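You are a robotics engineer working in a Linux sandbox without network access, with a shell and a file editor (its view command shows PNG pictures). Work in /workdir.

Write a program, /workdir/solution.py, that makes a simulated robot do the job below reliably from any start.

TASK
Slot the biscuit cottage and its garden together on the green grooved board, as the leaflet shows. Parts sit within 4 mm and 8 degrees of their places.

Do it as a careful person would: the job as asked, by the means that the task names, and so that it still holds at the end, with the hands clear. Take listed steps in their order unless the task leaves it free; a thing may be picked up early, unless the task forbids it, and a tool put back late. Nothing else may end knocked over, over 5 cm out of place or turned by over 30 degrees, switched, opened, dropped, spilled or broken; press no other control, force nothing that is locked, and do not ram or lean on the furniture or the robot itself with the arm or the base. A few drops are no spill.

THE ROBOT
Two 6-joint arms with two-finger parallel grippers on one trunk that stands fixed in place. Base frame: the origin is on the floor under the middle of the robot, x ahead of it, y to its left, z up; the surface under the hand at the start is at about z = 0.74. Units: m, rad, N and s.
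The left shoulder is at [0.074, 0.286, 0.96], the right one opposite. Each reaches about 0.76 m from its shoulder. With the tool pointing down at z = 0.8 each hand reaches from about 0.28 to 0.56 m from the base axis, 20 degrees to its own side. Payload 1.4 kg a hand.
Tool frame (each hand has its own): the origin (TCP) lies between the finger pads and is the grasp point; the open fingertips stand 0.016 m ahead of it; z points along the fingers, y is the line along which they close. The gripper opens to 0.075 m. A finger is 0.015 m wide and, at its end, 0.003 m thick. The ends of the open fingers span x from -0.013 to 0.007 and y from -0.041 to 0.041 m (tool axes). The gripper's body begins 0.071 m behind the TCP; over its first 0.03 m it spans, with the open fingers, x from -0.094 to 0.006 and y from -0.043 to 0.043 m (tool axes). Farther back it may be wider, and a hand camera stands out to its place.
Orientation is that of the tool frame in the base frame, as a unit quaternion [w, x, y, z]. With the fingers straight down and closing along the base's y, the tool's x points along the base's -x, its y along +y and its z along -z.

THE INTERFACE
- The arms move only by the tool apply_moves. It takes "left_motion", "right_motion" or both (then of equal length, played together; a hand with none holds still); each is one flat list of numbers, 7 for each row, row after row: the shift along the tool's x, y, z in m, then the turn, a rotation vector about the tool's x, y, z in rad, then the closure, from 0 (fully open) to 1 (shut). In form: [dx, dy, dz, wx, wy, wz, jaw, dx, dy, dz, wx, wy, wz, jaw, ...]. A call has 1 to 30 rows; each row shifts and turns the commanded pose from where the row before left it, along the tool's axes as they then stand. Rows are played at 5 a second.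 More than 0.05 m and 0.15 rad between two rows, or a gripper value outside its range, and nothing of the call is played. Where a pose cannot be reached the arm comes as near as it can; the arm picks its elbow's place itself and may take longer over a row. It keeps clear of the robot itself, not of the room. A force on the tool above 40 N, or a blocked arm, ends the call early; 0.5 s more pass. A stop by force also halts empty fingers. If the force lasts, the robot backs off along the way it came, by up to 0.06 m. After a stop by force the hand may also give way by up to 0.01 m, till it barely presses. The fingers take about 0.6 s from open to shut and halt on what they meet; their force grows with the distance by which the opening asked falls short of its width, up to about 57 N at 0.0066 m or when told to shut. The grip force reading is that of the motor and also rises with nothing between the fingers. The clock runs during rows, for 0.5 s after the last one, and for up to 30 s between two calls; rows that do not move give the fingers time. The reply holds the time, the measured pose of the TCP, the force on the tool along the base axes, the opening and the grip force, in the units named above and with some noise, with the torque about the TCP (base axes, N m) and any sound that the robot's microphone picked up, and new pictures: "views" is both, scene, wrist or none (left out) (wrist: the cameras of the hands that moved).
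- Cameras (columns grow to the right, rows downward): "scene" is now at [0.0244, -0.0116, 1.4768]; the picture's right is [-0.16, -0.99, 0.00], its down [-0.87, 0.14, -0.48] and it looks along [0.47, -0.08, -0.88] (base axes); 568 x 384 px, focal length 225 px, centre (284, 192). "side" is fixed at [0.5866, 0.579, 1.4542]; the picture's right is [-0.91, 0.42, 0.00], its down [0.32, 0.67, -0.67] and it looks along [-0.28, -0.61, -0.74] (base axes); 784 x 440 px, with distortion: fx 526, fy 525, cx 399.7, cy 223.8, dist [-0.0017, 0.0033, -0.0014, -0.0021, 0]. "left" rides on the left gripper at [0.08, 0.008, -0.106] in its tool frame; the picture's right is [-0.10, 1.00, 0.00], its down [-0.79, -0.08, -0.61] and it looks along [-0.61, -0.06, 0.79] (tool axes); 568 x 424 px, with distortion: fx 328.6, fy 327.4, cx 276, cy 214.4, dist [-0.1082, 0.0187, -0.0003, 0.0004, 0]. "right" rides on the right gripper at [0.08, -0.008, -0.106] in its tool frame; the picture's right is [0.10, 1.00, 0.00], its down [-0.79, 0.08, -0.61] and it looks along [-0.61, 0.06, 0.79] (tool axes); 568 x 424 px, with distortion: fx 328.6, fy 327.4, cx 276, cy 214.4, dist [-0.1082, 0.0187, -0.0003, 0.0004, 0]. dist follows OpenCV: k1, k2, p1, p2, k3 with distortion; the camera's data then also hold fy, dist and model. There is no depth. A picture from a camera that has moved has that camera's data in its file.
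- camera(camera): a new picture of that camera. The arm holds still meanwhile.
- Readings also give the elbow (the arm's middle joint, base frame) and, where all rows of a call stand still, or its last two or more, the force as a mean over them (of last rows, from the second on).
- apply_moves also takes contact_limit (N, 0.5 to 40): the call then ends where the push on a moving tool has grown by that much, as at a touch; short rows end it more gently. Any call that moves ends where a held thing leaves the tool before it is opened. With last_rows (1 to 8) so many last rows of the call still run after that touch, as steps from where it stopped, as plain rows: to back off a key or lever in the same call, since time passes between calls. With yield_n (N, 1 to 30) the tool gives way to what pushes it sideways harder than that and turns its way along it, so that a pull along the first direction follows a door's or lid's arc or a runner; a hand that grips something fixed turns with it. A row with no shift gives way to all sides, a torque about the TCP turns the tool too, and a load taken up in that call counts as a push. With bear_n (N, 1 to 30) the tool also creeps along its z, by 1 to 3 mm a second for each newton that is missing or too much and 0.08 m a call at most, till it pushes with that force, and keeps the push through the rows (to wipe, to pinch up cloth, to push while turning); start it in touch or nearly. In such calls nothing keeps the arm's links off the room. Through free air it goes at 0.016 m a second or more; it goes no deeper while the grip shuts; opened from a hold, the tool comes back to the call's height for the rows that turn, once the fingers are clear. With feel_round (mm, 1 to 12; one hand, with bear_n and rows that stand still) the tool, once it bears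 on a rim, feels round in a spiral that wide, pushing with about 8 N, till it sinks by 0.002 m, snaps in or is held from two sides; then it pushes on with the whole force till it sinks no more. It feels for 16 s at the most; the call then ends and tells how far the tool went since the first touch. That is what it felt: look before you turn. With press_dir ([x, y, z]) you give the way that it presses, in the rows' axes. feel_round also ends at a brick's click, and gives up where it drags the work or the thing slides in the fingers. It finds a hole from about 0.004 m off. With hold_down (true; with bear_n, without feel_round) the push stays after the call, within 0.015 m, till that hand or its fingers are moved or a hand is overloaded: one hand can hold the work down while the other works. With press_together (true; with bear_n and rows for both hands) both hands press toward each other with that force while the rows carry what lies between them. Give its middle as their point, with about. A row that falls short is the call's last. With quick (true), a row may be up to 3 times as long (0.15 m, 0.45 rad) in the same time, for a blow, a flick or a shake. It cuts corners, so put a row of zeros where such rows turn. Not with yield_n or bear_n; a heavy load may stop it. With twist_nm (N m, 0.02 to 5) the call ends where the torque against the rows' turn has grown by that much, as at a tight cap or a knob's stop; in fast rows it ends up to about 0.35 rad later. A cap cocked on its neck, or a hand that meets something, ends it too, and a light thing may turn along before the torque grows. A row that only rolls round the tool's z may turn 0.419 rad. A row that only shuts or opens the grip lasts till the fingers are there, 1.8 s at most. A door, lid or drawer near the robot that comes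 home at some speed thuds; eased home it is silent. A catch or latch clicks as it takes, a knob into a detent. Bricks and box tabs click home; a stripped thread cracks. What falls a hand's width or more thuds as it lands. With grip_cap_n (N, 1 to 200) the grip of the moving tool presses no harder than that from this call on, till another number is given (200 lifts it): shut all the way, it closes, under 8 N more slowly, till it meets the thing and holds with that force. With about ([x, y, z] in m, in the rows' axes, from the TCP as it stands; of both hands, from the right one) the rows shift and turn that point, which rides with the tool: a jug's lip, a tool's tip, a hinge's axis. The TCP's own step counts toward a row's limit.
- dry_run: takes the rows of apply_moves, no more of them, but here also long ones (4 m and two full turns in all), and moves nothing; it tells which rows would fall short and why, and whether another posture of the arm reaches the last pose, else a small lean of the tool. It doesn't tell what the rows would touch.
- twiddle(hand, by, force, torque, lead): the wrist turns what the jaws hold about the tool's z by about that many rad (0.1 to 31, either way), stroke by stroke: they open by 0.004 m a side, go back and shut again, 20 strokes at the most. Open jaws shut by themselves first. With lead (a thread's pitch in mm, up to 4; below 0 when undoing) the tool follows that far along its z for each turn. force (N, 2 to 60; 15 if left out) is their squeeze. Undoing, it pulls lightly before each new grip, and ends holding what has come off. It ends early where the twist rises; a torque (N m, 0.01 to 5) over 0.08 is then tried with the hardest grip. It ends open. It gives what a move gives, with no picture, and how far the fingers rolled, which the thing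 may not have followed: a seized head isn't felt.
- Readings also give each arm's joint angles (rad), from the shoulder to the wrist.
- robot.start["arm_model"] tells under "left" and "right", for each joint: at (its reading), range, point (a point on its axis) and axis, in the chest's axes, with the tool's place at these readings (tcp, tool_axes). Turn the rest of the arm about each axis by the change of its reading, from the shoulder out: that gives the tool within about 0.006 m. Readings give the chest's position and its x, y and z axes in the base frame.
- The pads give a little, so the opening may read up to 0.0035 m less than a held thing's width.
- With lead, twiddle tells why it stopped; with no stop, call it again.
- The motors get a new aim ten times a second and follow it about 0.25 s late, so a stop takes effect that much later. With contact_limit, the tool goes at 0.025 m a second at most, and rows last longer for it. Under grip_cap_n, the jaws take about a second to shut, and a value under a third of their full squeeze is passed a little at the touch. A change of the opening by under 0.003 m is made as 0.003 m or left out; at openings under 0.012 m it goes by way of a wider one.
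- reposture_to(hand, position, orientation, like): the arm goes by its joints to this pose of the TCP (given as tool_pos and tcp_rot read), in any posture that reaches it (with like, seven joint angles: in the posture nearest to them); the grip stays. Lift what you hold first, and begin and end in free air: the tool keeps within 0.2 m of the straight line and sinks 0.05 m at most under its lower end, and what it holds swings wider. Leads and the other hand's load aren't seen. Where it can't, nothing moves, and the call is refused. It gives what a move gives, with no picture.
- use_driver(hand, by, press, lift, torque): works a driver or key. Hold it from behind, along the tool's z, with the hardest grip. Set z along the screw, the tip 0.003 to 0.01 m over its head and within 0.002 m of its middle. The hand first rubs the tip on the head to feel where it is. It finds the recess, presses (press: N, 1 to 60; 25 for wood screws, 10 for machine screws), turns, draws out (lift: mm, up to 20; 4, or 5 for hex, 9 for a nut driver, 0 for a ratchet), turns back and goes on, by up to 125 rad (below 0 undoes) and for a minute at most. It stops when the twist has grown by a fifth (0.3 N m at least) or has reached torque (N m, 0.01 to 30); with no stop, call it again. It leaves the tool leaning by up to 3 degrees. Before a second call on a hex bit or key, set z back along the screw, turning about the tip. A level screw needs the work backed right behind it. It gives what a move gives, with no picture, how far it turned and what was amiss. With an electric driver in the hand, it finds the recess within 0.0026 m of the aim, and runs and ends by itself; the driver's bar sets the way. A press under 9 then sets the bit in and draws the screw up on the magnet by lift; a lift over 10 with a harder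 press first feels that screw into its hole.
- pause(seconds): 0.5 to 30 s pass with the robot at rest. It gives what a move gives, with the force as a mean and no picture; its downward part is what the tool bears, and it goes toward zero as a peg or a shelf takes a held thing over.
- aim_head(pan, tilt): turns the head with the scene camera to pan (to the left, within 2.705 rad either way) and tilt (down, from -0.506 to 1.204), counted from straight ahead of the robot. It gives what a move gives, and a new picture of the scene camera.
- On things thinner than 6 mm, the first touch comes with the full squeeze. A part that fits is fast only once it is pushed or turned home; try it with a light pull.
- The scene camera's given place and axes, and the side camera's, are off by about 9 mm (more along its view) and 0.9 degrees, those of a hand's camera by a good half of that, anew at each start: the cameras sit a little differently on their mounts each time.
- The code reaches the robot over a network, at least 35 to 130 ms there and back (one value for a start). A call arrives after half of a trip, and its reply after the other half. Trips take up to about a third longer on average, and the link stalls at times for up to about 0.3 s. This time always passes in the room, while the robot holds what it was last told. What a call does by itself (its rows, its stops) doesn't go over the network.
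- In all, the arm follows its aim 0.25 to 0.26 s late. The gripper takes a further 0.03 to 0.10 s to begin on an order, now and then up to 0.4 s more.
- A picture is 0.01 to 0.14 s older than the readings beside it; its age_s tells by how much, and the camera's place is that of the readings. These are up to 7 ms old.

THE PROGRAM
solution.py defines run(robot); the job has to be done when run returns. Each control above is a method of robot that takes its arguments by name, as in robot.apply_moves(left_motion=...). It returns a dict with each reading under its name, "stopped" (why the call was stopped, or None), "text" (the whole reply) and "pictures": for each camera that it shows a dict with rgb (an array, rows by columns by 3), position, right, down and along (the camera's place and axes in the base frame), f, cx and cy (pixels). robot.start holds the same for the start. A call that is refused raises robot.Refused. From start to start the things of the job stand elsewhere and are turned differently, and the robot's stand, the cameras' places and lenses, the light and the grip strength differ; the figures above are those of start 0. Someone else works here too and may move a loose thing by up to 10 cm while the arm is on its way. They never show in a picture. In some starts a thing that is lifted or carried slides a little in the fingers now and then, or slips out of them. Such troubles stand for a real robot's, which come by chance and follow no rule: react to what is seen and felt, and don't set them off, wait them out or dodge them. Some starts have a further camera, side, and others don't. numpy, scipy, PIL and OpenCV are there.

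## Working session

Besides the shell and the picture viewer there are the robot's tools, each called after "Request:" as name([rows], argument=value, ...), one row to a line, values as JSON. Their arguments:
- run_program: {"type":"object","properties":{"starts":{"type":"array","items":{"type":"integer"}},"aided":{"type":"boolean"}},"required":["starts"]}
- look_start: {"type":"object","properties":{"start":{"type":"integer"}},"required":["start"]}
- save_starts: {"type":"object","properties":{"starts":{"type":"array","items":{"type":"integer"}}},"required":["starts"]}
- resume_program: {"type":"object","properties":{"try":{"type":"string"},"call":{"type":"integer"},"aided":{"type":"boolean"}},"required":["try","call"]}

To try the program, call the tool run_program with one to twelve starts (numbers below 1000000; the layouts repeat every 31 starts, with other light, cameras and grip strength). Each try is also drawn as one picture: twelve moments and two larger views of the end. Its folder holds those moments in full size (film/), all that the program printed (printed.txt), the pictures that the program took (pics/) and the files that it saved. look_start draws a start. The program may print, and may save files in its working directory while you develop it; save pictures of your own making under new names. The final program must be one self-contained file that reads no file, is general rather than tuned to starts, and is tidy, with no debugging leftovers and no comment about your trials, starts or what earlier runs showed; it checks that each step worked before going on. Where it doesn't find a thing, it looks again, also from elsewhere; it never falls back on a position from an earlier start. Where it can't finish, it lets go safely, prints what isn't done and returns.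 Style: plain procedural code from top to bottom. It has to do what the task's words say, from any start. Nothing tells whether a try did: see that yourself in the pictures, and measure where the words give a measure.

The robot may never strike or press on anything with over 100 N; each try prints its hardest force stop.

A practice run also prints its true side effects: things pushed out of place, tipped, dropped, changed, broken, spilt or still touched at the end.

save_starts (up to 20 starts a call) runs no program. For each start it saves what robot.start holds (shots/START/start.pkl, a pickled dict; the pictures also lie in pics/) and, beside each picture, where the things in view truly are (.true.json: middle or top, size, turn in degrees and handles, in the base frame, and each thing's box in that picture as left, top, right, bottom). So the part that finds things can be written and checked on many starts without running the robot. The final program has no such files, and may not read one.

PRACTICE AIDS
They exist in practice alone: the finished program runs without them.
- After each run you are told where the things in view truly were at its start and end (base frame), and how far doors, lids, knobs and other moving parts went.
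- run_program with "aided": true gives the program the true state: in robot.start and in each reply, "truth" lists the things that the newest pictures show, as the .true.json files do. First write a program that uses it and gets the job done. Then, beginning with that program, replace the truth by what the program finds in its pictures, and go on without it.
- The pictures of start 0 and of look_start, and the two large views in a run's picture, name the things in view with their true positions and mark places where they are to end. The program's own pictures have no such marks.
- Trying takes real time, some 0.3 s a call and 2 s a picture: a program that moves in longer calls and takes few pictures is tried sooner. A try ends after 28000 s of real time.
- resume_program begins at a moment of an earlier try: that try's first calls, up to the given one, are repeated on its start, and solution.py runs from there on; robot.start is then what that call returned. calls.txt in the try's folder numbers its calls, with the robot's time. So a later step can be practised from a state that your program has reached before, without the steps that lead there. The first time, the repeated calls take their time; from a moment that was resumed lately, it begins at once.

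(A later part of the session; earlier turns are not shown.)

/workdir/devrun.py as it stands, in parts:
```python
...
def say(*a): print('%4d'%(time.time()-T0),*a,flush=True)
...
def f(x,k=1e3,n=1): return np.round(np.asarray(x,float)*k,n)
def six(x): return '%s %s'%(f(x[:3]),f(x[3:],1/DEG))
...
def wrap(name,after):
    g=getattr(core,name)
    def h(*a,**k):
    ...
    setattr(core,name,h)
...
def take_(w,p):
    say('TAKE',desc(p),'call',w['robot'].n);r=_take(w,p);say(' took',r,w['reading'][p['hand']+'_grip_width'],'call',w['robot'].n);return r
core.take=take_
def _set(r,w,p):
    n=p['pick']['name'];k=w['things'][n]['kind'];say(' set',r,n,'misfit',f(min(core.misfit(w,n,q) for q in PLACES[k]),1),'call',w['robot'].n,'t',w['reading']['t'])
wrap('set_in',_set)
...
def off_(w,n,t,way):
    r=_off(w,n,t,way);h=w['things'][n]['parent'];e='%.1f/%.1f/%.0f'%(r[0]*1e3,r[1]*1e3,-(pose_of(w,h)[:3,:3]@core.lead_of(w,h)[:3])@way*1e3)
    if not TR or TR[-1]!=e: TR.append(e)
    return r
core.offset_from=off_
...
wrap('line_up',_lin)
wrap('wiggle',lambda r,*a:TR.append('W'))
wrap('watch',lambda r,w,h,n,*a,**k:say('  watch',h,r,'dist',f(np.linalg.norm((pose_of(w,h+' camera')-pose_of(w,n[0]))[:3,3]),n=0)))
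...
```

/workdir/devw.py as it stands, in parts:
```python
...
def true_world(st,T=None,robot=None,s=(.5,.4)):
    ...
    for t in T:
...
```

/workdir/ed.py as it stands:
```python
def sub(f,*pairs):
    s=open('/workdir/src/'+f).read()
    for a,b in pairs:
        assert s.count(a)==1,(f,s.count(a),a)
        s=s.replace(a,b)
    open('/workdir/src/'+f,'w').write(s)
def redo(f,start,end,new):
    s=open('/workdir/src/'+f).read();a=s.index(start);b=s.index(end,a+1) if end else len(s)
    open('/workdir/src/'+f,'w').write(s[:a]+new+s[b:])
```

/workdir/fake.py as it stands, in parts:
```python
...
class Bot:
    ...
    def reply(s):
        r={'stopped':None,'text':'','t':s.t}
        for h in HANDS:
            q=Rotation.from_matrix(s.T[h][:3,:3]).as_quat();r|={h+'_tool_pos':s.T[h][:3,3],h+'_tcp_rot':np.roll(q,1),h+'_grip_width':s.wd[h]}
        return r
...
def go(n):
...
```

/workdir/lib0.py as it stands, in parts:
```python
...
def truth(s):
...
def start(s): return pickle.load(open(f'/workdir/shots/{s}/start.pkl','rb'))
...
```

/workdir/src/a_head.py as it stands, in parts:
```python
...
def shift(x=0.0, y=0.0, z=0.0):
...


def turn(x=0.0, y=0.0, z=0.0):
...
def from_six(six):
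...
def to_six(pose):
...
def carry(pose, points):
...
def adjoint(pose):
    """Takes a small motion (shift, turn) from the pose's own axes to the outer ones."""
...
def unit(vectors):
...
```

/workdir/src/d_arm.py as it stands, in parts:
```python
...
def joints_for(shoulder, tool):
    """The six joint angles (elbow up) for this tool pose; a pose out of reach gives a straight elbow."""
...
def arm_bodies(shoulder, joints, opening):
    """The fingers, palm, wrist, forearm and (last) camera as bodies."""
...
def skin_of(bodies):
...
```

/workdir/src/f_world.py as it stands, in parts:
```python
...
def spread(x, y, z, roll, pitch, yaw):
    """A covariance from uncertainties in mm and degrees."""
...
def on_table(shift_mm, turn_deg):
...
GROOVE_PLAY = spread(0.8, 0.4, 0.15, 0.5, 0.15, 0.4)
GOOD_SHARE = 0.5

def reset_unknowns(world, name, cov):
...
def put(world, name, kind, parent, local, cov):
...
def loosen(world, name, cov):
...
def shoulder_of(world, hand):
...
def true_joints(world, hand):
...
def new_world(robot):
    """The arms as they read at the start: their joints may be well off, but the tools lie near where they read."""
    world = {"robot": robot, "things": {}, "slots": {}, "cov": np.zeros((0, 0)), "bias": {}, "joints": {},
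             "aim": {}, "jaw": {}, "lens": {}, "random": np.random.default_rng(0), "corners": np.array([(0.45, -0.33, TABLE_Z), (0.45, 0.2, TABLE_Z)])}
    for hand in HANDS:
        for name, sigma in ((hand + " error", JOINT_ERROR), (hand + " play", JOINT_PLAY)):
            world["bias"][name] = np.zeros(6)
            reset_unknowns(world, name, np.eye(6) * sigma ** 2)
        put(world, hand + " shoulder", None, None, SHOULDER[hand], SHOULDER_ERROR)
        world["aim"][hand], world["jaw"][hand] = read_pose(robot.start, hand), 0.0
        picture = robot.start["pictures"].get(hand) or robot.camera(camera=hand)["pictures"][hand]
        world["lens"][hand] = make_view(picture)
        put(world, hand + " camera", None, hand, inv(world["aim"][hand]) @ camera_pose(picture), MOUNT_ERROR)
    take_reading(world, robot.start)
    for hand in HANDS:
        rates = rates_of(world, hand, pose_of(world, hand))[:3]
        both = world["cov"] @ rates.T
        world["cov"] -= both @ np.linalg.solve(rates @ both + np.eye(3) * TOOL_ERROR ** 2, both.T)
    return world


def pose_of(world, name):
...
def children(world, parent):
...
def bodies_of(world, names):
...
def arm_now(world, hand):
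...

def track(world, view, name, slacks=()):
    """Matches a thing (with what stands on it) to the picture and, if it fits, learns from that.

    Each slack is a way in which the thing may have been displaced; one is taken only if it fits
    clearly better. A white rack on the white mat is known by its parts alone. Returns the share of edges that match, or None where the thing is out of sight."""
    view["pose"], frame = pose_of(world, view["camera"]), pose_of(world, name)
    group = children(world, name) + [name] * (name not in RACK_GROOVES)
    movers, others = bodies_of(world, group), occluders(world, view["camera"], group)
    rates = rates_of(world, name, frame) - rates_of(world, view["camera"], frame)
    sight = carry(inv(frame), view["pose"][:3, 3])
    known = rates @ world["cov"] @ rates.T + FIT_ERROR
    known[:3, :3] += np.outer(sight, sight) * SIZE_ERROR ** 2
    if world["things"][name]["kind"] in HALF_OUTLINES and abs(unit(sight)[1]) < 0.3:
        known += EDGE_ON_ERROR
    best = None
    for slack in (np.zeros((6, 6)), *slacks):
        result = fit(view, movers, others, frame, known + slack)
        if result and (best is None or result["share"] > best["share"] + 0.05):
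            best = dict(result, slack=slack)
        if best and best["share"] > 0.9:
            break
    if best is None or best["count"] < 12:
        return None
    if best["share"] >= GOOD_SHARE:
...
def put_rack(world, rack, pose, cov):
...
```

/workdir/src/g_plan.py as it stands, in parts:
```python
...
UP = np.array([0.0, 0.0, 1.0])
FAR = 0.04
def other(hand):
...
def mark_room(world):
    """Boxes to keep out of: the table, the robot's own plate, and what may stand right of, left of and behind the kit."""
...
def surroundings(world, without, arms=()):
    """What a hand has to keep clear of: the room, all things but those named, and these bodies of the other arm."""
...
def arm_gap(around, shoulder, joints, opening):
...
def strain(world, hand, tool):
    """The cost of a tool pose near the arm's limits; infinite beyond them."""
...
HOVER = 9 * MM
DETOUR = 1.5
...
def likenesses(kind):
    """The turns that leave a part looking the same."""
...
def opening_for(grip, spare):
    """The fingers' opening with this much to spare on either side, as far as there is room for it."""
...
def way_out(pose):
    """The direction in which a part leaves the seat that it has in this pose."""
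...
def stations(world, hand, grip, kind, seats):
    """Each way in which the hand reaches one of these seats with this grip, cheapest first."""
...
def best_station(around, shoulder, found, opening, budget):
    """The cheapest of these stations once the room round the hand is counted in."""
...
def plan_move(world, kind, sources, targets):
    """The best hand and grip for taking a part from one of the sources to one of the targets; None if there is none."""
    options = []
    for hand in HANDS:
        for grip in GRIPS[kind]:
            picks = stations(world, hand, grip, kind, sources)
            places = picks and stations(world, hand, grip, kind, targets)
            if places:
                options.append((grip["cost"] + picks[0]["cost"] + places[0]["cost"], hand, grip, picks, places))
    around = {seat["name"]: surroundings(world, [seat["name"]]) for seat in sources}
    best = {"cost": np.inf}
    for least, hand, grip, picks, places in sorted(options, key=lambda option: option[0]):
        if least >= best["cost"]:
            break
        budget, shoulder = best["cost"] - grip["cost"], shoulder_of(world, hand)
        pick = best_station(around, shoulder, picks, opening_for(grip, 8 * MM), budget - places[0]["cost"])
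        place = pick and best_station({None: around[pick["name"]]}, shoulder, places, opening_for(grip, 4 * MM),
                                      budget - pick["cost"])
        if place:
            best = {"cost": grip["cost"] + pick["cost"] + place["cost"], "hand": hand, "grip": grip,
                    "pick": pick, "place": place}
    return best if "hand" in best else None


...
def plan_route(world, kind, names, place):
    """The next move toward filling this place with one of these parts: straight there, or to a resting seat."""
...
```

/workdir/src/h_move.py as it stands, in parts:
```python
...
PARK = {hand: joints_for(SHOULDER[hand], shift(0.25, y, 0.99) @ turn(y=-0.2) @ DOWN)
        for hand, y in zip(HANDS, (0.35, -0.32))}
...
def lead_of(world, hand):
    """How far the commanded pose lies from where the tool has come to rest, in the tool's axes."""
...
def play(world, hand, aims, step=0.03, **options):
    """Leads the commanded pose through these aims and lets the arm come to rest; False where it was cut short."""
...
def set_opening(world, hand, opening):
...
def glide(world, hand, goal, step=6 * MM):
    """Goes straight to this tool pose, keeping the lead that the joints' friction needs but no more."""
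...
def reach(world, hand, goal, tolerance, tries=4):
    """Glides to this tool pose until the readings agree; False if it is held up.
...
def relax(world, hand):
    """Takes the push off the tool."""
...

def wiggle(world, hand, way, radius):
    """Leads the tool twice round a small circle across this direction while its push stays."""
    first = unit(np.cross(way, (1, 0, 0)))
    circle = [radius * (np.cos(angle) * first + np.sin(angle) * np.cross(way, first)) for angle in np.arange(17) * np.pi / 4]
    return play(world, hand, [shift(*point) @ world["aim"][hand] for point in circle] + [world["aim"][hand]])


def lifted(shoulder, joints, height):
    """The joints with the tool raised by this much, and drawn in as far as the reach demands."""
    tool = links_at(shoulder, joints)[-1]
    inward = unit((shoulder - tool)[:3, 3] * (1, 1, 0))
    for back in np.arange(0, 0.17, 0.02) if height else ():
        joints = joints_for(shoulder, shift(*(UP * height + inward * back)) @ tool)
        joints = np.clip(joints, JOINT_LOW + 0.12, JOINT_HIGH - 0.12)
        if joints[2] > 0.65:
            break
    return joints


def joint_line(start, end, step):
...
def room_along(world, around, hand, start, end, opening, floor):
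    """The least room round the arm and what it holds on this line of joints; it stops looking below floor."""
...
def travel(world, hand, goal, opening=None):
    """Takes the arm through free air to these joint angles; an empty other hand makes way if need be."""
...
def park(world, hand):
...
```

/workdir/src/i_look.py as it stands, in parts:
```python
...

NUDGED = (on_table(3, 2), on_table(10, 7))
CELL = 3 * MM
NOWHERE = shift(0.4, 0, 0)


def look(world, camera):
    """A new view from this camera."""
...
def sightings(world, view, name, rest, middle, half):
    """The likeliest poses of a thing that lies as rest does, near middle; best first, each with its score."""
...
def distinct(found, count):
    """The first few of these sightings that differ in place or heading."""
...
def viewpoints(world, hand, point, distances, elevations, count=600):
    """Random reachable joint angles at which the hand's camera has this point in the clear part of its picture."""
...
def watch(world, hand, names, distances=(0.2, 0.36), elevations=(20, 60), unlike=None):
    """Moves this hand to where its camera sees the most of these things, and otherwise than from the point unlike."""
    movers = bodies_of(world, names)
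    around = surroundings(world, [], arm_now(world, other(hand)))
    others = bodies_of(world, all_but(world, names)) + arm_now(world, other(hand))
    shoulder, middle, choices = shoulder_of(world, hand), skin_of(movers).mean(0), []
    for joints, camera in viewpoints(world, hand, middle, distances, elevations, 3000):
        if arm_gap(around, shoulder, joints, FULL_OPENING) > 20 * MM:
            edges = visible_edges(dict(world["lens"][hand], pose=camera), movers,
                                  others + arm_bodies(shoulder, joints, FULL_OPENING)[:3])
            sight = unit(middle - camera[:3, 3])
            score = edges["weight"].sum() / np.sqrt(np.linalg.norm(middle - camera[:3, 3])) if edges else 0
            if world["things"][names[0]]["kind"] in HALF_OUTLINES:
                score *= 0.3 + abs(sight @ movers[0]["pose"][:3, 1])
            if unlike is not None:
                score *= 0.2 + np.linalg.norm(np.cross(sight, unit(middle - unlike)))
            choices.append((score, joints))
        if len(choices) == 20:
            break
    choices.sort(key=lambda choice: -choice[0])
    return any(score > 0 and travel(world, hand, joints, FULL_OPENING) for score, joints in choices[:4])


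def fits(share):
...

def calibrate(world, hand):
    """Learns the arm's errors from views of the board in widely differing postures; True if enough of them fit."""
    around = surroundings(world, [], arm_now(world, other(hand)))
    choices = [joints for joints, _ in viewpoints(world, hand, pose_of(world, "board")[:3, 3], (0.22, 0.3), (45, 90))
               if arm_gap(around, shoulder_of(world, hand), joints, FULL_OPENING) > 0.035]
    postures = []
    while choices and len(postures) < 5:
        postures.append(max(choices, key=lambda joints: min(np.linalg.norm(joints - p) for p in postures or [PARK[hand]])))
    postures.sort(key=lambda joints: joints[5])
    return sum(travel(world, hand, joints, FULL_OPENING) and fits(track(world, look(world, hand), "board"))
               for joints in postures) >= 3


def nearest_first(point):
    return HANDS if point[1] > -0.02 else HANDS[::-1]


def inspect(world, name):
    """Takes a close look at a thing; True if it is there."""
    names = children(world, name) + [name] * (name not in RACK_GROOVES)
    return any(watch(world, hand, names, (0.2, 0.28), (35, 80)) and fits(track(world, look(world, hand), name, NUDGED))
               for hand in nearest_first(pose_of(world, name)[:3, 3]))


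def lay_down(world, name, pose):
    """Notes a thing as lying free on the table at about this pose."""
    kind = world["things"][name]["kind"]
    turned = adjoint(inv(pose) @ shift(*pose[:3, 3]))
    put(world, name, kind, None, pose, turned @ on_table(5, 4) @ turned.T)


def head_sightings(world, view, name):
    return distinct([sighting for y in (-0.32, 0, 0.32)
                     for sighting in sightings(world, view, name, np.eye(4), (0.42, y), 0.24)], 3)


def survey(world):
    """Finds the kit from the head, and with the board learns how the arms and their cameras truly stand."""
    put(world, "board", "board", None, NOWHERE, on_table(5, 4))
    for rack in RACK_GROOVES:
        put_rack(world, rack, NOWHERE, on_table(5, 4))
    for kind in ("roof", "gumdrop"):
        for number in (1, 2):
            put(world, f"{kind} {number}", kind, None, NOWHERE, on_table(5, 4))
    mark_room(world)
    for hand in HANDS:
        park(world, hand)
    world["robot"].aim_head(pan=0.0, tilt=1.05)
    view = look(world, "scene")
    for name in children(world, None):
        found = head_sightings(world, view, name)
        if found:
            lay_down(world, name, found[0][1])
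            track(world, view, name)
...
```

```bash
cd /workdir && cp -r src src_v1 && python - <<'E'
from ed import sub,redo
# ---- world
sub('f_world.py',
('''def track(world, view, name, slacks=()):
    """Matches a thing (with what stands on it) to the picture and, if it fits, learns from that.

    Each slack is a way in which the thing may have been displaced; one is taken only if it fits
    clearly better. A white rack on the white mat is known by its parts alone. Returns the share of edges that match, or None where the thing is out of sight."""
    view["pose"], frame = pose_of(world, view["camera"]), pose_of(world, name)
    group = children(world, name) + [name] * (name not in RACK_GROOVES)
''','''def own_axes(world, name, cov):
    """A covariance in a thing's own axes, from one given at the tool that holds it, or else in the room's axes."""
    parent, pose = world["things"][name]["parent"], pose_of(world, name)
    turned = adjoint(inv(pose) @ (pose_of(world, parent) if parent in HANDS else shift(*pose[:3, 3])))
    return turned @ cov @ turned.T


def showing(world, name):
    """What a thing is known by: itself and what stands on it, but a white rack on the white mat by its parts alone."""
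    return [name] * (name not in RACK_GROOVES) + children(world, name)


def track(world, view, name, slacks=()):
    """Matches a thing to the picture and, if it fits, learns from that.

    Each slack is a way in which the thing may have been displaced; one is taken only if it fits
    clearly better. Returns the share of edges that match, or None where the thing is out of sight."""
    view["pose"], frame, group = pose_of(world, view["camera"]), pose_of(world, name), showing(world, name)
'''),
('for slack in (np.zeros((6, 6)), *slacks):','for slack in [np.zeros((6, 6))] + [own_axes(world, name, slack) for slack in slacks]:'),
('''"aim": {}, "jaw": {}, "lens": {}, "random": np.random.default_rng(0), "corners": np.array([(0.45, -0.33, TABLE_Z), (0.45, 0.2, TABLE_Z)])}''',
'''"aim": {}, "jaw": {}, "lens": {}, "random": np.random.default_rng(0), "failed": [], "drawn in": False,
             "corners": np.array([(0.45, -0.33, TABLE_Z), (0.45, 0.2, TABLE_Z)])}'''),
('GOOD_SHARE = 0.5','GOOD_SHARE = 0.45'))
# ---- plan
sub('g_plan.py',
('''            if places:
                options.append((grip["cost"] + picks[0]["cost"] + places[0]["cost"], hand, grip, picks, places))
''','''            if places:
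                grip = dict(grip, cost=grip["cost"] + sum(
                    failed["hand"] == hand and np.trace(inv(failed["grip"]["tool"]) @ grip["tool"]) > 3.9
                    for failed in world["failed"]))
                options.append((grip["cost"] + picks[0]["cost"] + places[0]["cost"], hand, grip, picks, places))
'''),
('''"pick": pick, "place": place}''','''"pick": pick, "place": place, "targets": targets}'''))
# ---- move
redo('h_move.py','def wiggle(','def lifted(','''def sway(world, hand, first, second):
    """Leads the tool twice round the ellipse with these half axes, while its push stays."""
    points = [np.sin(angle) * first + np.cos(angle) * second for angle in np.arange(25) * np.pi / 6]
    return play(world, hand, [shift(*point) @ world["aim"][hand] for point in points] + [world["aim"][hand]])


''')
# ---- look
sub('i_look.py',
('NUDGED = (on_table(3, 2), on_table(10, 7))\n','NUDGED = (on_table(3, 2), on_table(10, 7))\nUNSETTLED = (spread(3, 3, 5, 5, 5, 4),)\n'),
('''            if world["things"][names[0]]["kind"] in HALF_OUTLINES:
                score *= 0.3 + abs(sight @ movers[0]["pose"][:3, 1])
''','''            if world["things"][names[0]]["kind"] in (*HALF_OUTLINES, "roof"):
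                score *= 0.3 + abs(sight @ (movers[0]["pose"] @ movers[0]["solids"][0]["frame"])[:3, 2])
'''),
('''    movers = bodies_of(world, names)
    around = surroundings(world, [], arm_now(world, other(hand)))
''','''    if children(world, hand):
        return False
    movers = bodies_of(world, names)
    around = surroundings(world, [], arm_now(world, other(hand)))
'''),
('choices[:4])','choices[:10])'))
redo('i_look.py','def calibrate(',None,'''def nearest_first(point):
    return HANDS if point[1] > -0.02 else HANDS[::-1]


def confirm(world, view, name):
    """Tracks what a thing stands on and then the thing itself; the share of its edges that match."""
    parent = world["things"][name]["parent"]
    if parent:
        track(world, view, parent, NUDGED)
    return track(world, view, name, UNSETTLED if parent else NUDGED)


def inspect(world, name):
    """Takes a close look at a thing, if need be with each hand; True if it is there."""
    return any(watch(world, hand, showing(world, name), (0.2, 0.28), (35, 80))
               and fits(confirm(world, look(world, hand), name))
               for hand in nearest_first(pose_of(world, name)[:3, 3]))


def lay_down(world, name, pose):
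    """Notes a thing as lying free on the table at about this pose."""
    world["things"][name].update(parent=None, local=pose)
    reset_unknowns(world, name, own_axes(world, name, on_table(5, 4)))


def resting_pose(kind):
    return shift(z=4 * MM) @ UPRIGHT @ shift(z=-SKINS[kind][:, 2].mean()) if kind in HALF_OUTLINES else np.eye(4)


def table_sightings(world, view, name, middles, half):
    rest = resting_pose(world["things"][name]["kind"])
    return distinct([sighting for middle in middles for sighting in sightings(world, view, name, rest, middle, half)], 2)


def outlooks(world, near):
    """Views of the table, each with the middles and half width of the squares that it shows.

    The head's comes first, then the hands', beginning near this point."""
    for hand in HANDS:
        park(world, hand)
    yield look(world, "scene"), *HEAD_SQUARES
    spots = sorted((np.array((x, y, TABLE_Z)) for x in (0.3, 0.5) for y in (-0.33, -0.11, 0.11, 0.33)),
                   key=lambda point: np.linalg.norm(point - near))
    for point in [np.r_[near[:2], TABLE_Z]] * 2 + spots:
        for hand in nearest_first(point):
            around = surroundings(world, [], arm_now(world, other(hand)))
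            clear = (joints for joints, _ in viewpoints(world, hand, point, (0.3, 0.38), (55, 90))
                     if arm_gap(around, shoulder_of(world, hand), joints, FULL_OPENING) == FAR)
            joints = None if children(world, hand) else next(clear, None)
            if joints is not None and travel(world, hand, joints, FULL_OPENING):
                yield look(world, hand), [point], 0.14
                break


def seek(world, name):
    """Searches the table for a thing that is not where it was; True once a close look has confirmed it."""
    near = pose_of(world, name)[:3, 3]
    lay_down(world, name, NOWHERE)
    for view, middles, half in outlooks(world, near):
        for _, pose in table_sightings(world, view, name, middles, half):
            lay_down(world, name, pose)
            track(world, view, name)
            if inspect(world, name):
                mark_room(world)
                return True
            lay_down(world, name, NOWHERE)
    return False


def calibrate(world, hand):
    """Learns the arm's errors from views of the board in widely differing postures; True if enough of them fit."""
    around = surroundings(world, [], arm_now(world, other(hand)))
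    choices = [joints for joints, _ in viewpoints(world, hand, pose_of(world, "board")[:3, 3], (0.22, 0.3), (45, 90))
               if arm_gap(around, shoulder_of(world, hand), joints, FULL_OPENING) > 0.035]
    postures, learned = [], 0
    while choices and len(postures) < 5:
        postures.append(max(choices, key=lambda joints: min(np.linalg.norm(joints - p) for p in postures or [PARK[hand]])))
    for joints in sorted(postures, key=lambda joints: joints[5]):
        if travel(world, hand, joints, FULL_OPENING):
            if not (fits(track(world, look(world, hand), "board")) or seek(world, "board")):
                return False
            learned += 1
    return learned >= 3


def survey(world):
    """Finds the kit from the head, and with the board learns how the arms and their cameras truly stand."""
    put(world, "board", "board", None, NOWHERE, on_table(5, 4))
    for rack in RACK_GROOVES:
        put_rack(world, rack, NOWHERE, on_table(5, 4))
    for kind in ("roof", "gumdrop"):
        for number in (1, 2):
            put(world, f"{kind} {number}", kind, None, NOWHERE, on_table(5, 4))
    mark_room(world)
    for hand in HANDS:
        park(world, hand)
    world["robot"].aim_head(pan=0.0, tilt=1.05)
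    view = look(world, "scene")
    for name in children(world, None):
        for _, pose in table_sightings(world, view, name, *HEAD_SQUARES)[:1]:
            lay_down(world, name, pose)
            track(world, view, name)
    mark_room(world)
    if missing(world, "board") and not seek(world, "board"):
        return False
    if not all(calibrate(world, hand) and park(world, hand) for hand in HANDS):
        return False
    found = all(inspect(world, name) or seek(world, name) for name in children(world, None)[1:])
    mark_room(world)
    return found


''')
sub('i_look.py',('NOWHERE = shift(0.4, 0, 0)\n','NOWHERE = shift(0.4, 0, 0)\nHEAD_SQUARES = [(0.42, y) for y in (-0.32, 0, 0.32)], 0.24\n'),
('def nearest_first(','''def missing(world, name):
    return pose_of(world, name)[2, 3] < TABLE_Z / 2


def nearest_first('''))
E
cat > src/j_job.py <<'E'
# ---------------------------------------------------------------- taking and setting parts

IN_HAND = spread(1.5, 0.6, 1.5, 0.6, 2, 0.6)
SLIDES = (spread(4, 0.3, 4, 0.5, 6, 0.5), spread(10, 0.5, 10, 2, 18, 2))
SETTLED = spread(0.8, 0.8, 0.8, 1.5, 1, 1)
JOSTLED = on_table(0.7, 0.4)
THIN = 12 * MM


def standoff(world, hand, name, tool, opening):
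    """The pose, just clear of the part, from which the fingers slide straight onto it at this tool pose."""
    shoulder, around = shoulder_of(world, hand), surroundings(world, [name])
    part, out = cKDTree(skin_of(bodies_of(world, [name]))), way_out(pose_of(world, name))
    options = [(-np.inf, shift(*out * 0.02) @ tool)]
    for way in (out, unit(out - tool[:3, 2]), -tool[:3, 2]):
        room = 12 * MM
        for far in np.arange(0.02, 0.11, 0.01):
            pose = shift(*way * far) @ tool
            if strain(world, hand, pose) == np.inf:
                break
            joints = joints_for(shoulder, pose)
            room = min(room, arm_gap(around, shoulder, joints, opening))
            clear = min(part.query(skin_of(arm_bodies(shoulder, joints, 0)[:2]))[0].min(), 18 * MM)
            options.append((room + clear - far / 20, pose))
    return max(options, key=lambda option: option[0])[1]


def squeeze(world, hand, grip, kind):
    """Shuts the fingers gently: to a capped force or, on thin things where the cap is overshot, to a set opening."""
    if grip["width"] < THIN:
        set_opening(world, hand, grip["width"] - (2.6 if grip["face"] else 1.6) * MM)
        play(world, hand, [world["aim"][hand]] * 4, grip_cap_n=200)
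    else:
        set_opening(world, hand, 0)
        play(world, hand, [world["aim"][hand]], grip_cap_n=4 if kind == "gumdrop" else 10)


def holding(world, hand, grip):
    width, force = (world["reading"][hand + key] for key in ("_grip_width", "_gripper_force"))
    return -5 * MM < width - grip["width"] < 4 * MM and (force > 2 or grip["width"] > THIN)


def still_there(world, hand, name):
    """Looks at a thing once more before this hand goes down to it, if need be with the other hand too."""
    return (fits(track(world, look(world, hand), name, NUDGED))
            or watch(world, other(hand), showing(world, name))
            and fits(track(world, look(world, other(hand)), name, NUDGED)))


def take(world, plan):
    """Looks for the part once more, grips it and lifts it out of its seat; True if the hand then holds it."""
    hand, grip, name = plan["hand"], plan["grip"], plan["pick"]["name"]
    kind, group = world["things"][name]["kind"], world["things"][name]["parent"] or name
    opening, tool = opening_for(grip, 8 * MM), plan["pick"]["likeness"] @ grip["tool"]
    planned = pose_of(world, name) @ tool
    away = standoff(world, hand, name, planned, opening) @ inv(planned)
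    if not travel(world, hand, joints_for(shoulder_of(world, hand), away @ planned), opening):
        return False
    if not still_there(world, hand, group):
        seek(world, group)
        return False
    goal = pose_of(world, name) @ tool
    if np.linalg.norm(to_six(inv(planned) @ goal) * (1, 1, 1, 0.1, 0.1, 0.1)) > 12 * MM:
        return False
    arrived = (reach(world, hand, away @ goal, np.array([3, 1.2, 6]) * MM)
               and reach(world, hand, shift(*away[:3, 3] * 0.35) @ goal, np.array([3, 1.2, 4]) * MM, 2)
               and reach(world, hand, goal, np.array([2, 1, 1.5]) * MM, 3))
    if arrived:
        squeeze(world, hand, grip, kind)
    if not (arrived and holding(world, hand, grip)):
        set_opening(world, hand, opening)
        relax(world, hand)
        reach(world, hand, away @ goal, 6 * MM)
        if not inspect(world, name):
            seek(world, name)
        return False
    out = way_out(pose_of(world, name))
    off = to_six(inv(goal) @ pose_of(world, hand)) * (1, 0, 1, 0, 1, 0)
    world["things"][name].update(parent=hand, local=inv(grip["tool"] @ from_six(off)))
    reset_unknowns(world, name, own_axes(world, name, IN_HAND))
    if group != name:
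        loosen(world, group, JOSTLED)
    reach(world, hand, shift(*out * (plan["pick"]["entry"] + HOVER + 4 * MM)) @ pose_of(world, hand), 4 * MM, 2)
    return True


def offset_from(world, name, target, way):
    """How high the part is above the target pose, and the most that a point near its foot is aside of it."""
    skin = SKINS[world["things"][name]["kind"]]
    points = skin[skin[:, 2] < 30 * MM][::7]
    off = carry(pose_of(world, name), points) - carry(target, points)
    return (off @ way).mean(), np.linalg.norm(off - np.outer(off @ way, way), axis=1).max()


def line_up(world, hand, name, target, way, entry):
    """Brings the held part to rest just above its seat; True if it is then in line with it."""
    goal = target @ inv(world["things"][name]["local"])
    for _ in range(8):
        height, aside = offset_from(world, name, target, way)
        if aside < 0.9 * MM and height < entry + 8 * MM:
            break
        if not glide(world, hand, shift(*way * np.clip(height - MM, entry + 4 * MM, entry + 7 * MM)) @ goal):
            return False
    return offset_from(world, name, target, way)[1] < 2.5 * MM


def lower(world, hand, name, target, way):
    """Feeds the held part in step by step, swaying it under a light push where it catches; True once it is down."""
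    goal = target @ inv(world["things"][name]["local"])
    roof = world["things"][name]["kind"] == "roof"
    height, sways = offset_from(world, name, target, way)[0], 0
    while height > 1.2 * MM:
        step = min((5 if roof else 8) * MM, height + 2 * MM)
        if not glide(world, hand, shift(*way * (height - step)) @ goal, 4 * MM):
            return False
        before, (height, aside) = height, offset_from(world, name, target, way)
        push = -way @ pose_of(world, hand)[:3, :3] @ lead_of(world, hand)[:3]
        if before - height < step / 2 and push > 6 * MM:
            if height < 3 * MM:
                break
            if sways == 2 or aside > 5 * MM:
                return False
            sways += 1
            sway(world, hand, target[:3, 0] * (3.5 + sways) * MM, np.cross(way, target[:3, 0]) * (0 if roof else 4) * MM)
            height = offset_from(world, name, target, way)[0]
    return True


def look_at_held(world, cameras, name, group):
    """Measures the held part against what it goes into; tells whether the cameras saw the one, and the other."""
    part_seen, group_seen = False, group is None
    for camera in cameras:
        view = look(world, camera)
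        if group:
            group_seen |= fits(track(world, view, group, NUDGED))
        part_seen |= fits(track(world, view, name, () if part_seen else SLIDES))
    return part_seen, group_seen


def let_go(world, hand, grip, name, seat, camera):
    """Opens the fingers, draws them clear and checks that the part has stayed."""
    opening = opening_for(grip, 4 * MM)
    set_opening(world, hand, opening)
    play(world, hand, [])
    put(world, name, world["things"][name]["kind"], seat["parent"], seat["local"] @ seat["likeness"], SETTLED)
    if seat["parent"]:
        loosen(world, seat["parent"], JOSTLED)
    reach(world, hand, standoff(world, hand, name, pose_of(world, hand), opening), 6 * MM, 2)
    return fits(confirm(world, look(world, camera), name)) or inspect(world, name) or seek(world, name)


def set_in(world, hand, grip, name, seat):
    """Carries the held part to a seat, feeds it in and, once it is seen to be down, lets go; False if it does not get so far."""
    group, local = seat["parent"], seat["local"] @ seat["tilt"] @ seat["likeness"]
    way = way_out(pose_of(world, group) @ seat["local"])
    above = shift(*way * (seat["entry"] + HOVER + 3 * MM))
    hover = above @ pose_of(world, group) @ local @ inv(world["things"][name]["local"])
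    if not travel(world, hand, joints_for(shoulder_of(world, hand), hover)):
        return False
    cameras, misses = [hand], 0
    for _ in range(3):
        if not holding(world, hand, grip):
            return False
        unlike = pose_of(world, cameras[0] + " camera")[:3, 3]
        cameras = [other(hand)] * watch(world, other(hand), [name], unlike=unlike) + [hand]
        part_seen, group_seen = look_at_held(world, cameras, name, group)
        misses += not group_seen
        if misses == 2:
            seek(world, group)
            return False
        if not (part_seen and group_seen):
            continue
        target = pose_of(world, group) @ local
        down = line_up(world, hand, name, target, way, seat["entry"]) and lower(world, hand, name, target, way)
        relax(world, hand)
        if group:
            loosen(world, group, JOSTLED)
        if down and holding(world, hand, grip):
            look_at_held(world, cameras[:1], name, group)
            height, aside = offset_from(world, name, pose_of(world, group) @ local, way)
            if height < 4.5 * MM and aside < 4 * MM:
                let_go(world, hand, grip, name, seat, cameras[0])
                return True
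        rise = seat["entry"] + HOVER + 3 * MM - offset_from(world, name, target, way)[0]
        reach(world, hand, shift(*way * rise) @ pose_of(world, hand), 4 * MM, 2)
    return False


def deliver(world, plan):
    """Sets the held part in one of its seats or, failing that, back where it came from; True if it got there."""
    hand, name = plan["hand"], plan["pick"]["name"]
    kind, back = world["things"][name]["kind"], [dict(plan["pick"], name=None)]
    for seats in [plan["targets"]] * 3 + [back] * 2:
        if not holding(world, hand, plan["grip"]):
            break
        grip = dict(plan["grip"], tool=inv(world["things"][name]["local"]))
        seat = best_station({None: surroundings(world, [name])}, shoulder_of(world, hand),
                            stations(world, hand, grip, kind, seats), opening_for(grip, 4 * MM), np.inf)
        if seat and set_in(world, hand, grip, name, seat):
            return seats is not back
    if not holding(world, hand, plan["grip"]):
        set_opening(world, hand, opening_for(plan["grip"], 4 * MM))
        relax(world, hand)
        seek(world, name)
    return False


# ---------------------------------------------------------------- sliding things into reach

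NEAREST_ROOF, NEAREST_BOARD_EDGE, LONGEST_DRAW = 0.25, 0.235, 0.042
FINGER_SKIN = skin_of([{"pose": np.eye(4), "solids": FINGERS[-1] + FINGERS[1]}])


def rake_options(world, name, axis):
    """Tool poses, in the thing's frame and with their costs, whose shut fingers stand just behind one of its edges."""
    for solid in SHAPES[world["things"][name]["kind"]]:
        low, high = np.sort(carry(solid["frame"], solid["box"]), 0)
        inset = 7 * MM * (1 - np.abs(axis)) * (1, 1, 0)
        point = np.clip(-axis, low + inset, high - inset) + UP * 2 * MM
        for lean in np.arange(-45, 46, 15) * DEG if high[2] - low[2] > 7 * MM else ():
            for heading in np.arange(0, 360, 45) * DEG:
                tool = turn(*np.cross(UP, axis) * lean) @ turn(z=heading) @ DOWN
                tips = carry(tool, FINGER_SKIN)
                tips = tips[tips[:, 2] < tips[:, 2].min() + 8 * MM]
                front = tips[tips @ axis > (tips @ axis).max() - 2 * MM].mean(0)
                tool = shift(*point - axis * 7 * MM - (*front[:2], tips[:, 2].min())) @ tool
                yield tool, lean ** 2 + np.linalg.norm(np.cross(point, axis)[2]) / 0.02


def rake(world, name, toward, distance):
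    """Slides a thing along the table with the fingertips, on whichever of its axes points most nearly this way."""
    pose, options = pose_of(world, name), []
    axis = max((sign * axis for sign in (-1, 1) for axis in np.eye(3)[:2]), key=lambda axis: pose[:3, :3] @ axis @ toward)
    stroke, raised = shift(*axis * (distance + 6 * MM)), shift(z=0.03)
    with_it, without_it = surroundings(world, []), surroundings(world, [name, *children(world, name)])
    for tool, cost in rake_options(world, name, axis):
        for hand in HANDS:
            poses = [pose @ step @ tool for step in (raised, np.eye(4), stroke)]
            options.append((cost + max(strain(world, hand, each) for each in poses), hand, tool, poses))
    for cost, hand, tool, poses in sorted(options, key=lambda option: option[0]):
        shoulder = shoulder_of(world, hand)
        if cost < np.inf and all(arm_gap(around, shoulder, joints_for(shoulder, each), 0) > least for around, each, least in
                                 zip((with_it, with_it, without_it), poses, (8 * MM, 1.5 * MM, 5 * MM))):
            if travel(world, hand, joints_for(shoulder, poses[0]), 2 * MM):
                break
    else:
        return False
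    if not still_there(world, hand, name):
        return seek(world, name)
    pose = pose_of(world, name)
    if reach(world, hand, pose @ shift(z=0.012) @ tool, 2 * MM) and reach(world, hand, pose @ tool, 1.2 * MM):
        glide(world, hand, pose @ stroke @ tool, 4 * MM)
    relax(world, hand)
    moved = (inv(pose) @ pose_of(world, hand) - tool)[:3, 3] @ axis - 6 * MM
    lay_down(world, name, pose @ shift(*axis * max(moved, 0)))
    reach(world, hand, shift(*pose[:3, :3] @ (0.03 * UP - 4 * MM * axis)) @ pose_of(world, hand), 5 * MM, 2)
    return still_there(world, hand, name) or seek(world, name)


def ease_reach(world, names):
    """Slides a roof that lies too near the robot outward, or else, once, draws the board a little closer."""
    for name in names:
        x = pose_of(world, name)[0, 3]
        if world["things"][name]["kind"] == "roof" and x < NEAREST_ROOF + 0.02:
            return rake(world, name, (1, 0, 0), NEAREST_ROOF + 0.04 - x)
    distance = min(skin_of(bodies_of(world, ["board"]))[:, 0].min() - NEAREST_BOARD_EDGE, LONGEST_DRAW)
    if world["drawn in"] or distance < 0.015:
        return False
    world["drawn in"] = True
    return rake(world, "board", (-1, 0, 0), distance)


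# ---------------------------------------------------------------- the job

def misfit(world, name, place):
    """How far a part is from this place on the board: its middle in mm, and its turn in degrees."""
    kind = world["things"][name]["kind"]
    off = inv(pose_of(world, "board") @ place) @ pose_of(world, name)
    middle = (SKINS[kind].min(0) + SKINS[kind].max(0)) / 2
    turned = min(np.linalg.norm(to_six(off @ likeness)[3:]) for likeness in likenesses(kind))
    return np.linalg.norm(carry(off, middle) - middle) / MM, (np.arccos(min(off[2, 2], 1)) if kind == "gumdrop" else turned) / DEG


def open_work(world, kind):
    """The places of this kind that are not yet filled, and the parts that are not yet in a place."""
    places, names = [], [name for name, thing in world["things"].items() if thing["kind"] == kind]
    for place in PLACES[kind]:
        there = [name for name in names if world["things"][name]["parent"] == "board"
                 and (np.array(misfit(world, name, place)) < (3.5, 7)).all()]
        if there:
            names.remove(there[0])
        else:
            places.append(place)
    return places, names


def build(world, kind):
    """Fills the places of one kind of part, the hardest first; True once all are filled."""
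    world["failed"] = []
    for _ in range(2 * len(PLACES[kind]) + 5):
        places, names = open_work(world, kind)
        if not places or any(children(world, hand) for hand in HANDS) or any(missing(world, name) for name in ["board", *names]):
            break
        plans = [plan for plan in (plan_route(world, kind, names, place) for place in places) if plan]
        plan = max(plans, key=lambda plan: plan["cost"], default=None)
        if (plan is None or plan["cost"] > 2 * DETOUR) and ease_reach(world, names):
            continue
        if plan is None:
            break
        if not (take(world, plan) and deliver(world, plan)):
            world["failed"].append(plan)
    return not open_work(world, kind)[0]
E
python - <<'E'
s=open('/workdir/devrun.py').read()
s=s.replace("""def _set(r,w,p):
    n=p['pick']['name'];k=w['things'][n]['kind'];say(' set',r,n,'misfit',f(min(core.misfit(w,n,q) for q in PLACES[k]),1),'call',w['robot'].n,'t',w['reading']['t'])""",
"""def _set(r,w,h,g,n,seat):
    k=w['things'][n]['kind'];say(' set',r,n,'misfit',f(min(core.misfit(w,n,q) for q in PLACES[k]),1),'pre',' '.join(TR),'call',w['robot'].n,'t',w['reading']['t']);TR.clear()
_seek=core.seek
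def seek_(w,n):
    b=pose_of(w,n)[:3,3];say('SEEK',n,f(b,n=0),'call',w['robot'].n);r=_seek(w,n);say(' sought',r,n,f(pose_of(w,n)[:3,3],n=0));return r
core.seek=seek_
_rake=core.rake
def rake_(w,n,t,d):
    say('RAKE',n,six(to_six(pose_of(w,n))),f(d),'call',w['robot'].n);r=_rake(w,n,t,d);say(' raked',r,n,six(to_six(pose_of(w,n))));return r
core.rake=rake_
wrap('table_sightings',lambda r,w,v,n,*a:say('   sight',n,[(round(float(s),2),*f(p[:2,3],n=0).tolist()) for s,p in r]))""")
s=s.replace("wrap('wiggle',","wrap('sway',").replace("say(' took',r,w['reading'][p['hand']+'_grip_width'],","say(' took',r,w['reading'][p['hand']+'_grip_width'],w['reading'][p['hand']+'_gripper_force'],")
s=s.replace("    if not TR or TR[-1]!=e: TR.append(e)\n","    if not TR or TR[-1]!=e: TR.append(e)\n")
open('/workdir/devrun.py','w').write(s)
s=open('/workdir/fake.py').read()
s=s.replace("h+'_grip_width':s.wd[h]}","h+'_grip_width':s.wd[h],h+'_gripper_force':5}")
open('/workdir/fake.py','w').write(s)
E
export OMP_NUM_THREADS=1; (timeout 500 python fake.py 21 > v/f21.txt 2>&1 &) ; timeout 500 python fake.py 18 > v/f18.txt 2>&1; sleep 5; grep -hE "RAKE|raked|BUILT|False|Error|line [0-9]+|LIMIT" v/f21.txt v/f18.txt | cut -c1-160 | head -70
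```

```text
BUILT cleft tree True
BUILT wall True
BUILT pointed tree True
  21   travel right False [ 0.309 -0.05   0.934] lead [-0. -0. -0.] [ 0. -0. -0.] call 148
  21   travel right False [ 0.309 -0.05   0.934] lead [-0. -0. -0.] [ 0. -0. -0.] call 148
  21   travel right False [ 0.309 -0.05   0.934] lead [-0. -0. -0.] [ 0. -0. -0.] call 148
  21   travel right False [ 0.309 -0.05   0.934] lead [-0. -0. -0.] [ 0. -0. -0.] call 148
  21   travel right False [ 0.309 -0.05   0.934] lead [-0. -0. -0.] [ 0. -0. -0.] call 148
  21   travel right False [ 0.309 -0.05   0.934] lead [-0. -0. -0.] [ 0. -0. -0.] call 148
  22   travel right False [ 0.309 -0.05   0.934] lead [-0. -0. -0.] [ 0. -0. -0.] call 148
  22   travel right False [ 0.309 -0.05   0.934] lead [-0. -0. -0.] [ 0. -0. -0.] call 148
  22   travel right False [ 0.309 -0.05   0.934] lead [-0. -0. -0.] [ 0. -0. -0.] call 148
  22   travel right False [ 0.309 -0.05   0.934] lead [-0. -0. -0.] [ 0. -0. -0.] call 148
  22   watch right False dist 245.0
BUILT gable True
  25 RAKE roof 2 [213. 204. 740.] [  0.   0. -86.] 77.0 call 187
  25  raked False roof 2 [213. 204. 740.] [  0.   0. -86.]
BUILT roof False
BUILT toadstool True
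BUILT frog True
  45 RAKE board [379. -68. 740.] [ -0.  -0. -95.] 24.3 call 247
  46  raked True board [354.8 -65.9 740. ] [ -0.  -0. -95.]
BUILT gumdrop False
BUILT gate True
  76   travel left False [0.25 0.35 0.99] lead [-0. -0. -0.] [-0.  0.  0.] call 328
  76   travel left False [0.25 0.35 0.99] lead [-0. -0. -0.] [-0.  0.  0.] call 328
BUILT fence True
BUILT cleft tree True
  12   travel right False [0.354 0.012 0.88 ] lead [-0. -0. -0.] [ 0.  0. -0.] call 89
  12   travel right False [0.354 0.012 0.88 ] lead [-0. -0. -0.] [ 0.  0. -0.] call 89
  12   travel right False [0.354 0.012 0.88 ] lead [-0. -0. -0.] [ 0.  0. -0.] call 89
  12   travel right False [0.354 0.012 0.88 ] lead [-0. -0. -0.] [ 0.  0. -0.] call 89
  13   travel right False [0.354 0.012 0.88 ] lead [-0. -0. -0.] [ 0.  0. -0.] call 89
  13   travel right False [0.354 0.012 0.88 ] lead [-0. -0. -0.] [ 0.  0. -0.] call 89
  13   travel right False [0.354 0.012 0.88 ] lead [-0. -0. -0.] [ 0.  0. -0.] call 89
  13   travel right False [0.354 0.012 0.88 ] lead [-0. -0. -0.] [ 0.  0. -0.] call 89
  13   travel right False [0.354 0.012 0.88 ] lead [-0. -0. -0.] [ 0.  0. -0.] call 89
  13   travel right False [0.354 0.012 0.88 ] lead [-0. -0. -0.] [ 0.  0. -0.] call 89
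  13   watch right False dist 275.0
BUILT wall True
  15 RAKE board [521.  39. 740.] [0. 0. 4.] 42.0 call 98
  16  raked True board [479.1  36.1 740. ] [0. 0. 4.]
  20   travel right False [ 0.416 -0.098  0.845] lead [0. 0. 0.] [ 0. -0.  0.] call 134
BUILT pointed tree True
BUILT gable True
BUILT roof True
BUILT toadstool True
BUILT frog True
BUILT gumdrop True
BUILT gate True
BUILT fence False
```

```bash
cd /workdir && export OMP_NUM_THREADS=1; grep -B8 -m1 "travel right False" v/f18.txt | cut -c1-170; tail -22 v/f18.txt | grep -v "reach\|pic" | cut -c1-170; cat > v/rk.py <<'E'
import sys;sys.path.insert(0,'/workdir')
from devw import *
for s in (21,28,0):
    w=true_world(start(s),truth(s));mark_room(w)
    names=sorted([n for n in w['things'] if 'roof' in n],key=lambda n:pose_of(w,n)[0,3]);lay_down(w,names[1],NOWHERE);name=names[0]
    pose=pose_of(w,name);axis=max((sign * axis for sign in (-1, 1) for axis in np.eye(3)[:2]), key=lambda axis: pose[:3, :3] @ axis @ (1,0,0))
    A,B=surroundings(w,[]),surroundings(w,[name]);print(s,pose[:3,3])
    for i,(tool,cost) in enumerate(rake_options(w,name,axis)):
        for h in HANDS:
            P=[pose@st@tool for st in (shift(z=.03),np.eye(4),shift(*axis*.08))];S=[strain(w,h,p) for p in P]
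            if max(S)<np.inf:
                g=[arm_gap(a,shoulder_of(w,h),joints_for(shoulder_of(w,h),p),0)*1e3 for a,p in zip((A,A,B),P)]
                if g[0]>0 or g[1]>0: print(' lean',-45+i//8*15,'head',i%8*45,h,np.round(S,2),np.round(g,1))
E
python v/rk.py
```

```text
  11 TAKE wall 2 left edge-21 at [-0. -2. 61.] tilt 0 cost 1.6 to board [-81.  36.] call 82
  11   travel left True [0.587 0.271 0.849] lead [0. 0. 0.] [0. 0. 0.] call 83
  11    reach True [-0. -0. -0.] [-0. -0. -0.] call 84
  11    reach True [0. 0. 0.] [ 0. -0. -0.] call 85
  11    reach True [0. 0. 0.] [-0. -0. -0.] call 86
  11    reach True [ 0.  0. -0.] [-0. -0. -0.] call 88
  11  took True 0.0608 5 call 88
  11   travel left True [0.436 0.069 0.827] lead [ 0.  0. -0.] [0. 0. 0.] call 89
  12   travel right False [0.354 0.012 0.88 ] lead [-0. -0. -0.] [ 0.  0. -0.] call 89
  67   travel right True [ 0.35  -0.013  0.796] lead [0. 0. 0.] [0. 0. 0.] call 375
  67   travel left True [0.185 0.014 0.906] lead [-0.  0. -0.] [ 0.  0. -0.] call 376
  67   watch left True dist 341.0
  67   line True 21.0/0.0/0 16.0/0.0/0
  67   lower True 16.0/0.0/0 8.0/0.0/0 0.0/0.0/0
  67  set True fence 3 misfit [0. 0.] pre 0.0/0.0/0 call 386 t 671.600000000013
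  76 TAKE fence 2 right face-28 at [ 0.  0. 30.] tilt 0 cost 0.6 to board [ 72. -92.] call 386
  76   travel right True [ 0.486 -0.343  0.828] lead [ 0. -0.  0.] [-0. -0. -0.] call 388
  76  took True 0.005400000000000005 5 call 393
  77   travel right True [ 0.557 -0.05   0.796] lead [ 0. -0.  0.] [ 0. -0.  0.] call 394
  78   travel left True [0.559 0.094 0.913] lead [ 0. -0. -0.] [ 0. -0. -0.] call 396
  78   watch left True dist 332.0
  78   line True 21.0/0.0/0 16.0/0.0/0
  78   lower True 16.0/0.0/0 8.0/0.0/0 -0.0/0.0/0
  78  set True fence 2 misfit [0. 0.] pre 0.0/0.0/0 call 406 t 709.90000000002
BUILT fence False
21 [0.213 0.204 0.74 ]
 lean 15 head 90 left [0. 0. 0.] [ 0.   1.4 10. ]
 lean 30 head 0 left [0. 0. 0.] [ 5.6  0.2 10. ]
 lean 30 head 90 left [0. 0. 0.] [ 0.   3.6 -7.4]
 lean 30 head 180 left [0. 0. 0.] [ 4.8  0.  10. ]
 lean 45 head 0 left [0. 0. 0.] [ 5.6  5.4 -9.9]
 lean 45 head 180 left [0. 0. 0.] [  5.4   5.4 -10.1]
28 [0.213 0.148 0.74 ]
 lean 15 head 90 left [0. 0. 0.] [ 0.   1.4 10. ]
 lean 30 head 0 left [0. 0. 0.] [ 5.7  0.5 10. ]
 lean 30 head 90 left [0. 0. 0.] [ 0.   3.7 -5.6]
 lean 45 head 0 left [0. 0. 0.] [  5.7   5.4 -10.1]
 lean 45 head 180 left [0.19 0.19 0.  ] [  5.7   5.4 -11.3]
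0 [0.225 0.267 0.74 ]
 lean 15 head 0 left [0. 0. 0.] [ 4.4  0.  10. ]
 lean 15 head 45 left [0. 0. 0.] [ 1.1  0.  10. ]
 lean 15 head 90 left [0. 0. 0.] [ 4.5  4.5 10. ]
 lean 30 head 0 left [0. 0. 0.] [14.8  5.1 10. ]
 lean 30 head 45 left [0. 0. 0.] [ 1.8  4.7 -2. ]
 lean 30 head 90 left [0. 0. 0.] [ 0.   3.7 -2.8]
 lean 30 head 135 left [0. 0. 0.] [ 3.9  4.7 -1. ]
 lean 30 head 180 left [0. 0. 0.] [ 9.4  3.5 10. ]
 lean 45 head 0 left [0. 0. 0.] [ 15.2   5.4 -11.3]
 lean 45 head 180 left [0. 0. 0.] [ 15.5   5.4 -11.3]
```

```bash
cd /workdir && export OMP_NUM_THREADS=1; cat > v/dbg.py <<'E'
import sys;sys.path.insert(0,'/workdir')
import fake,core
from core import *
fp=core.find_path
def f(w,h,goal,op,arms):
    r=fp(w,h,goal,op,arms)
    if r[1]<.005:
        A=surroundings(w,children(w,h),arms);B=surroundings(w,children(w,h));j=true_joints(w,h);sh=shoulder_of(w,h)
        for nm,q in(('start',j),('goal',goal)):
            print('DBG',nm,np.round(q,2),[(round(room_along(w,A,h,lifted(sh,q,z),lifted(sh,q,z),op,-1)*1e3),round(room_along(w,B,h,lifted(sh,q,z),lifted(sh,q,z),op,-1)*1e3)) for z in(0,.025,.05,.085,.12,.17)])
        print('DBG topark',[round(room_along(w,A,h,q,q,op,-1)*1e3) for q in joint_line(j,PARK[h],.04)],[round(room_along(w,B,h,q,q,op,-1)*1e3) for q in joint_line(j,PARK[h],.04)]);sys.exit()
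    return r
core.find_path=f
fake.go(int(sys.argv[1]))
E
for s in 18 21; do python v/dbg.py $s | grep -B3 DBG | cut -c1-220; done
```

```text
   7    reach True [-0.  0.  0.] [-0. -0.  0.] call 42
   7  set True cleft tree 8 misfit [164.2  90. ] pre 0.0/0.0/0 call 43 t 84.20000000000054
   7 TAKE cleft tree 8 left face-35 at [-11.   0.  58.] tilt 0 cost 0.3 to board [82. 56.] call 43
DBG start [ 0.23  0.38  2.55 -0.34 -1.12 -0.76] [(39, 40), (39, 40), (40, 40), (31, 40), (23, 40), (29, 40)]
DBG goal [-0.41  0.53  1.7   0.6  -0.53  1.01] [(-25, 39), (-31, 40), (-26, 40), (-27, 40), (-22, 40), (-20, 40)]
DBG topark [40, 40, 40, 40, 40, 40, 40, 40, 40, 40, 40, 40, 40, 40, 40, 40, 40, 40] [40, 40, 40, 40, 40, 40, 40, 40, 40, 40, 40, 40, 40, 40, 40, 40, 40, 40]
  11    reach True [-0.  0. -0.] [0. 0. 0.] call 63
  11  set True wall 1 misfit [0. 0.] pre -0.0/0.0/-0 call 64 t 127.80000000000103
  12 TAKE wall 2 right face-42 at [-47.   0.  48.] tilt 0 cost 1.2 to board [-81.  36.] call 64
DBG start [ 0.06  0.03  2.48  0.08  0.67 -1.8 ] [(36, 40), (34, 40), (34, 40), (25, 40), (24, 40), (35, 40)]
DBG goal [ 0.79  1.06  0.87  0.66  0.5  -0.66] [(-27, 1), (-31, 19), (-29, 38), (-24, 40), (-26, 40), (-25, 40)]
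DBG topark [33, 33, 39, 40, 40, 40, 40, 40, 40, 40, 40, 40, 40] [40, 40, 40, 40, 40, 40, 40, 40, 40, 40, 40, 40, 40]
```

```bash
cd /workdir && export OMP_NUM_THREADS=1; sed -i 's/if r\[1\]<.005:/if r[1]<.005 and children(w,other(h)):/' v/dbg.py; for s in 18 21; do python v/dbg.py $s | grep -B2 DBG | cut -c1-220; done
```

```text
  11  took True 0.0608 5 call 88
  12   travel left True [0.436 0.069 0.827] lead [ 0.  0. -0.] [0. 0. 0.] call 89
DBG start [ 0.62  0.29  2.52 -0.68  0.25  1.5 ] [(-6, 40), (-4, 40), (-7, 40), (-7, 40), (-11, 40), (-11, 40)]
DBG goal [ 0.36  0.62  2.74 -1.37  0.69  1.64] [(40, 40), (40, 40), (40, 40), (40, 40), (40, 40), (40, 40)]
DBG topark [-7, -6, -5, 3, 17, 33, 40, 40, 40, 40, 40, 40, 40, 40, 40, 40, 40, 40, 40, 40, 40] [40, 40, 40, 40, 40, 40, 40, 40, 40, 40, 40, 40, 40, 40, 40, 40, 40, 40, 40, 40, 40]
  18  took True 0.005400000000000005 5 call 146
  18   travel left True [ 0.383 -0.023  0.903] lead [-0. -0. -0.] [ 0. -0.  0.] call 148
DBG start [ 0.99 -0.26  2.73 -0.28 -0.66  1.84] [(-14, 40), (-18, 40), (-18, 40), (-7, 40), (-10, 40), (-11, 40)]
DBG goal [ 1.25 -0.    1.99  0.9  -0.67  1.05] [(27, 40), (19, 40), (7, 40), (-10, 40), (-10, 40), (-9, 40)]
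DBG topark [-19, -21, -20, -24, -20, -20, -18, -19, -8, 4, 17, 30, 40, 40, 40, 40, 40, 40, 40, 40, 40] [40, 38, 40, 33, 32, 36, 40, 40, 40, 40, 40, 40, 40, 40, 40, 40, 40, 40, 40, 40, 40]
```

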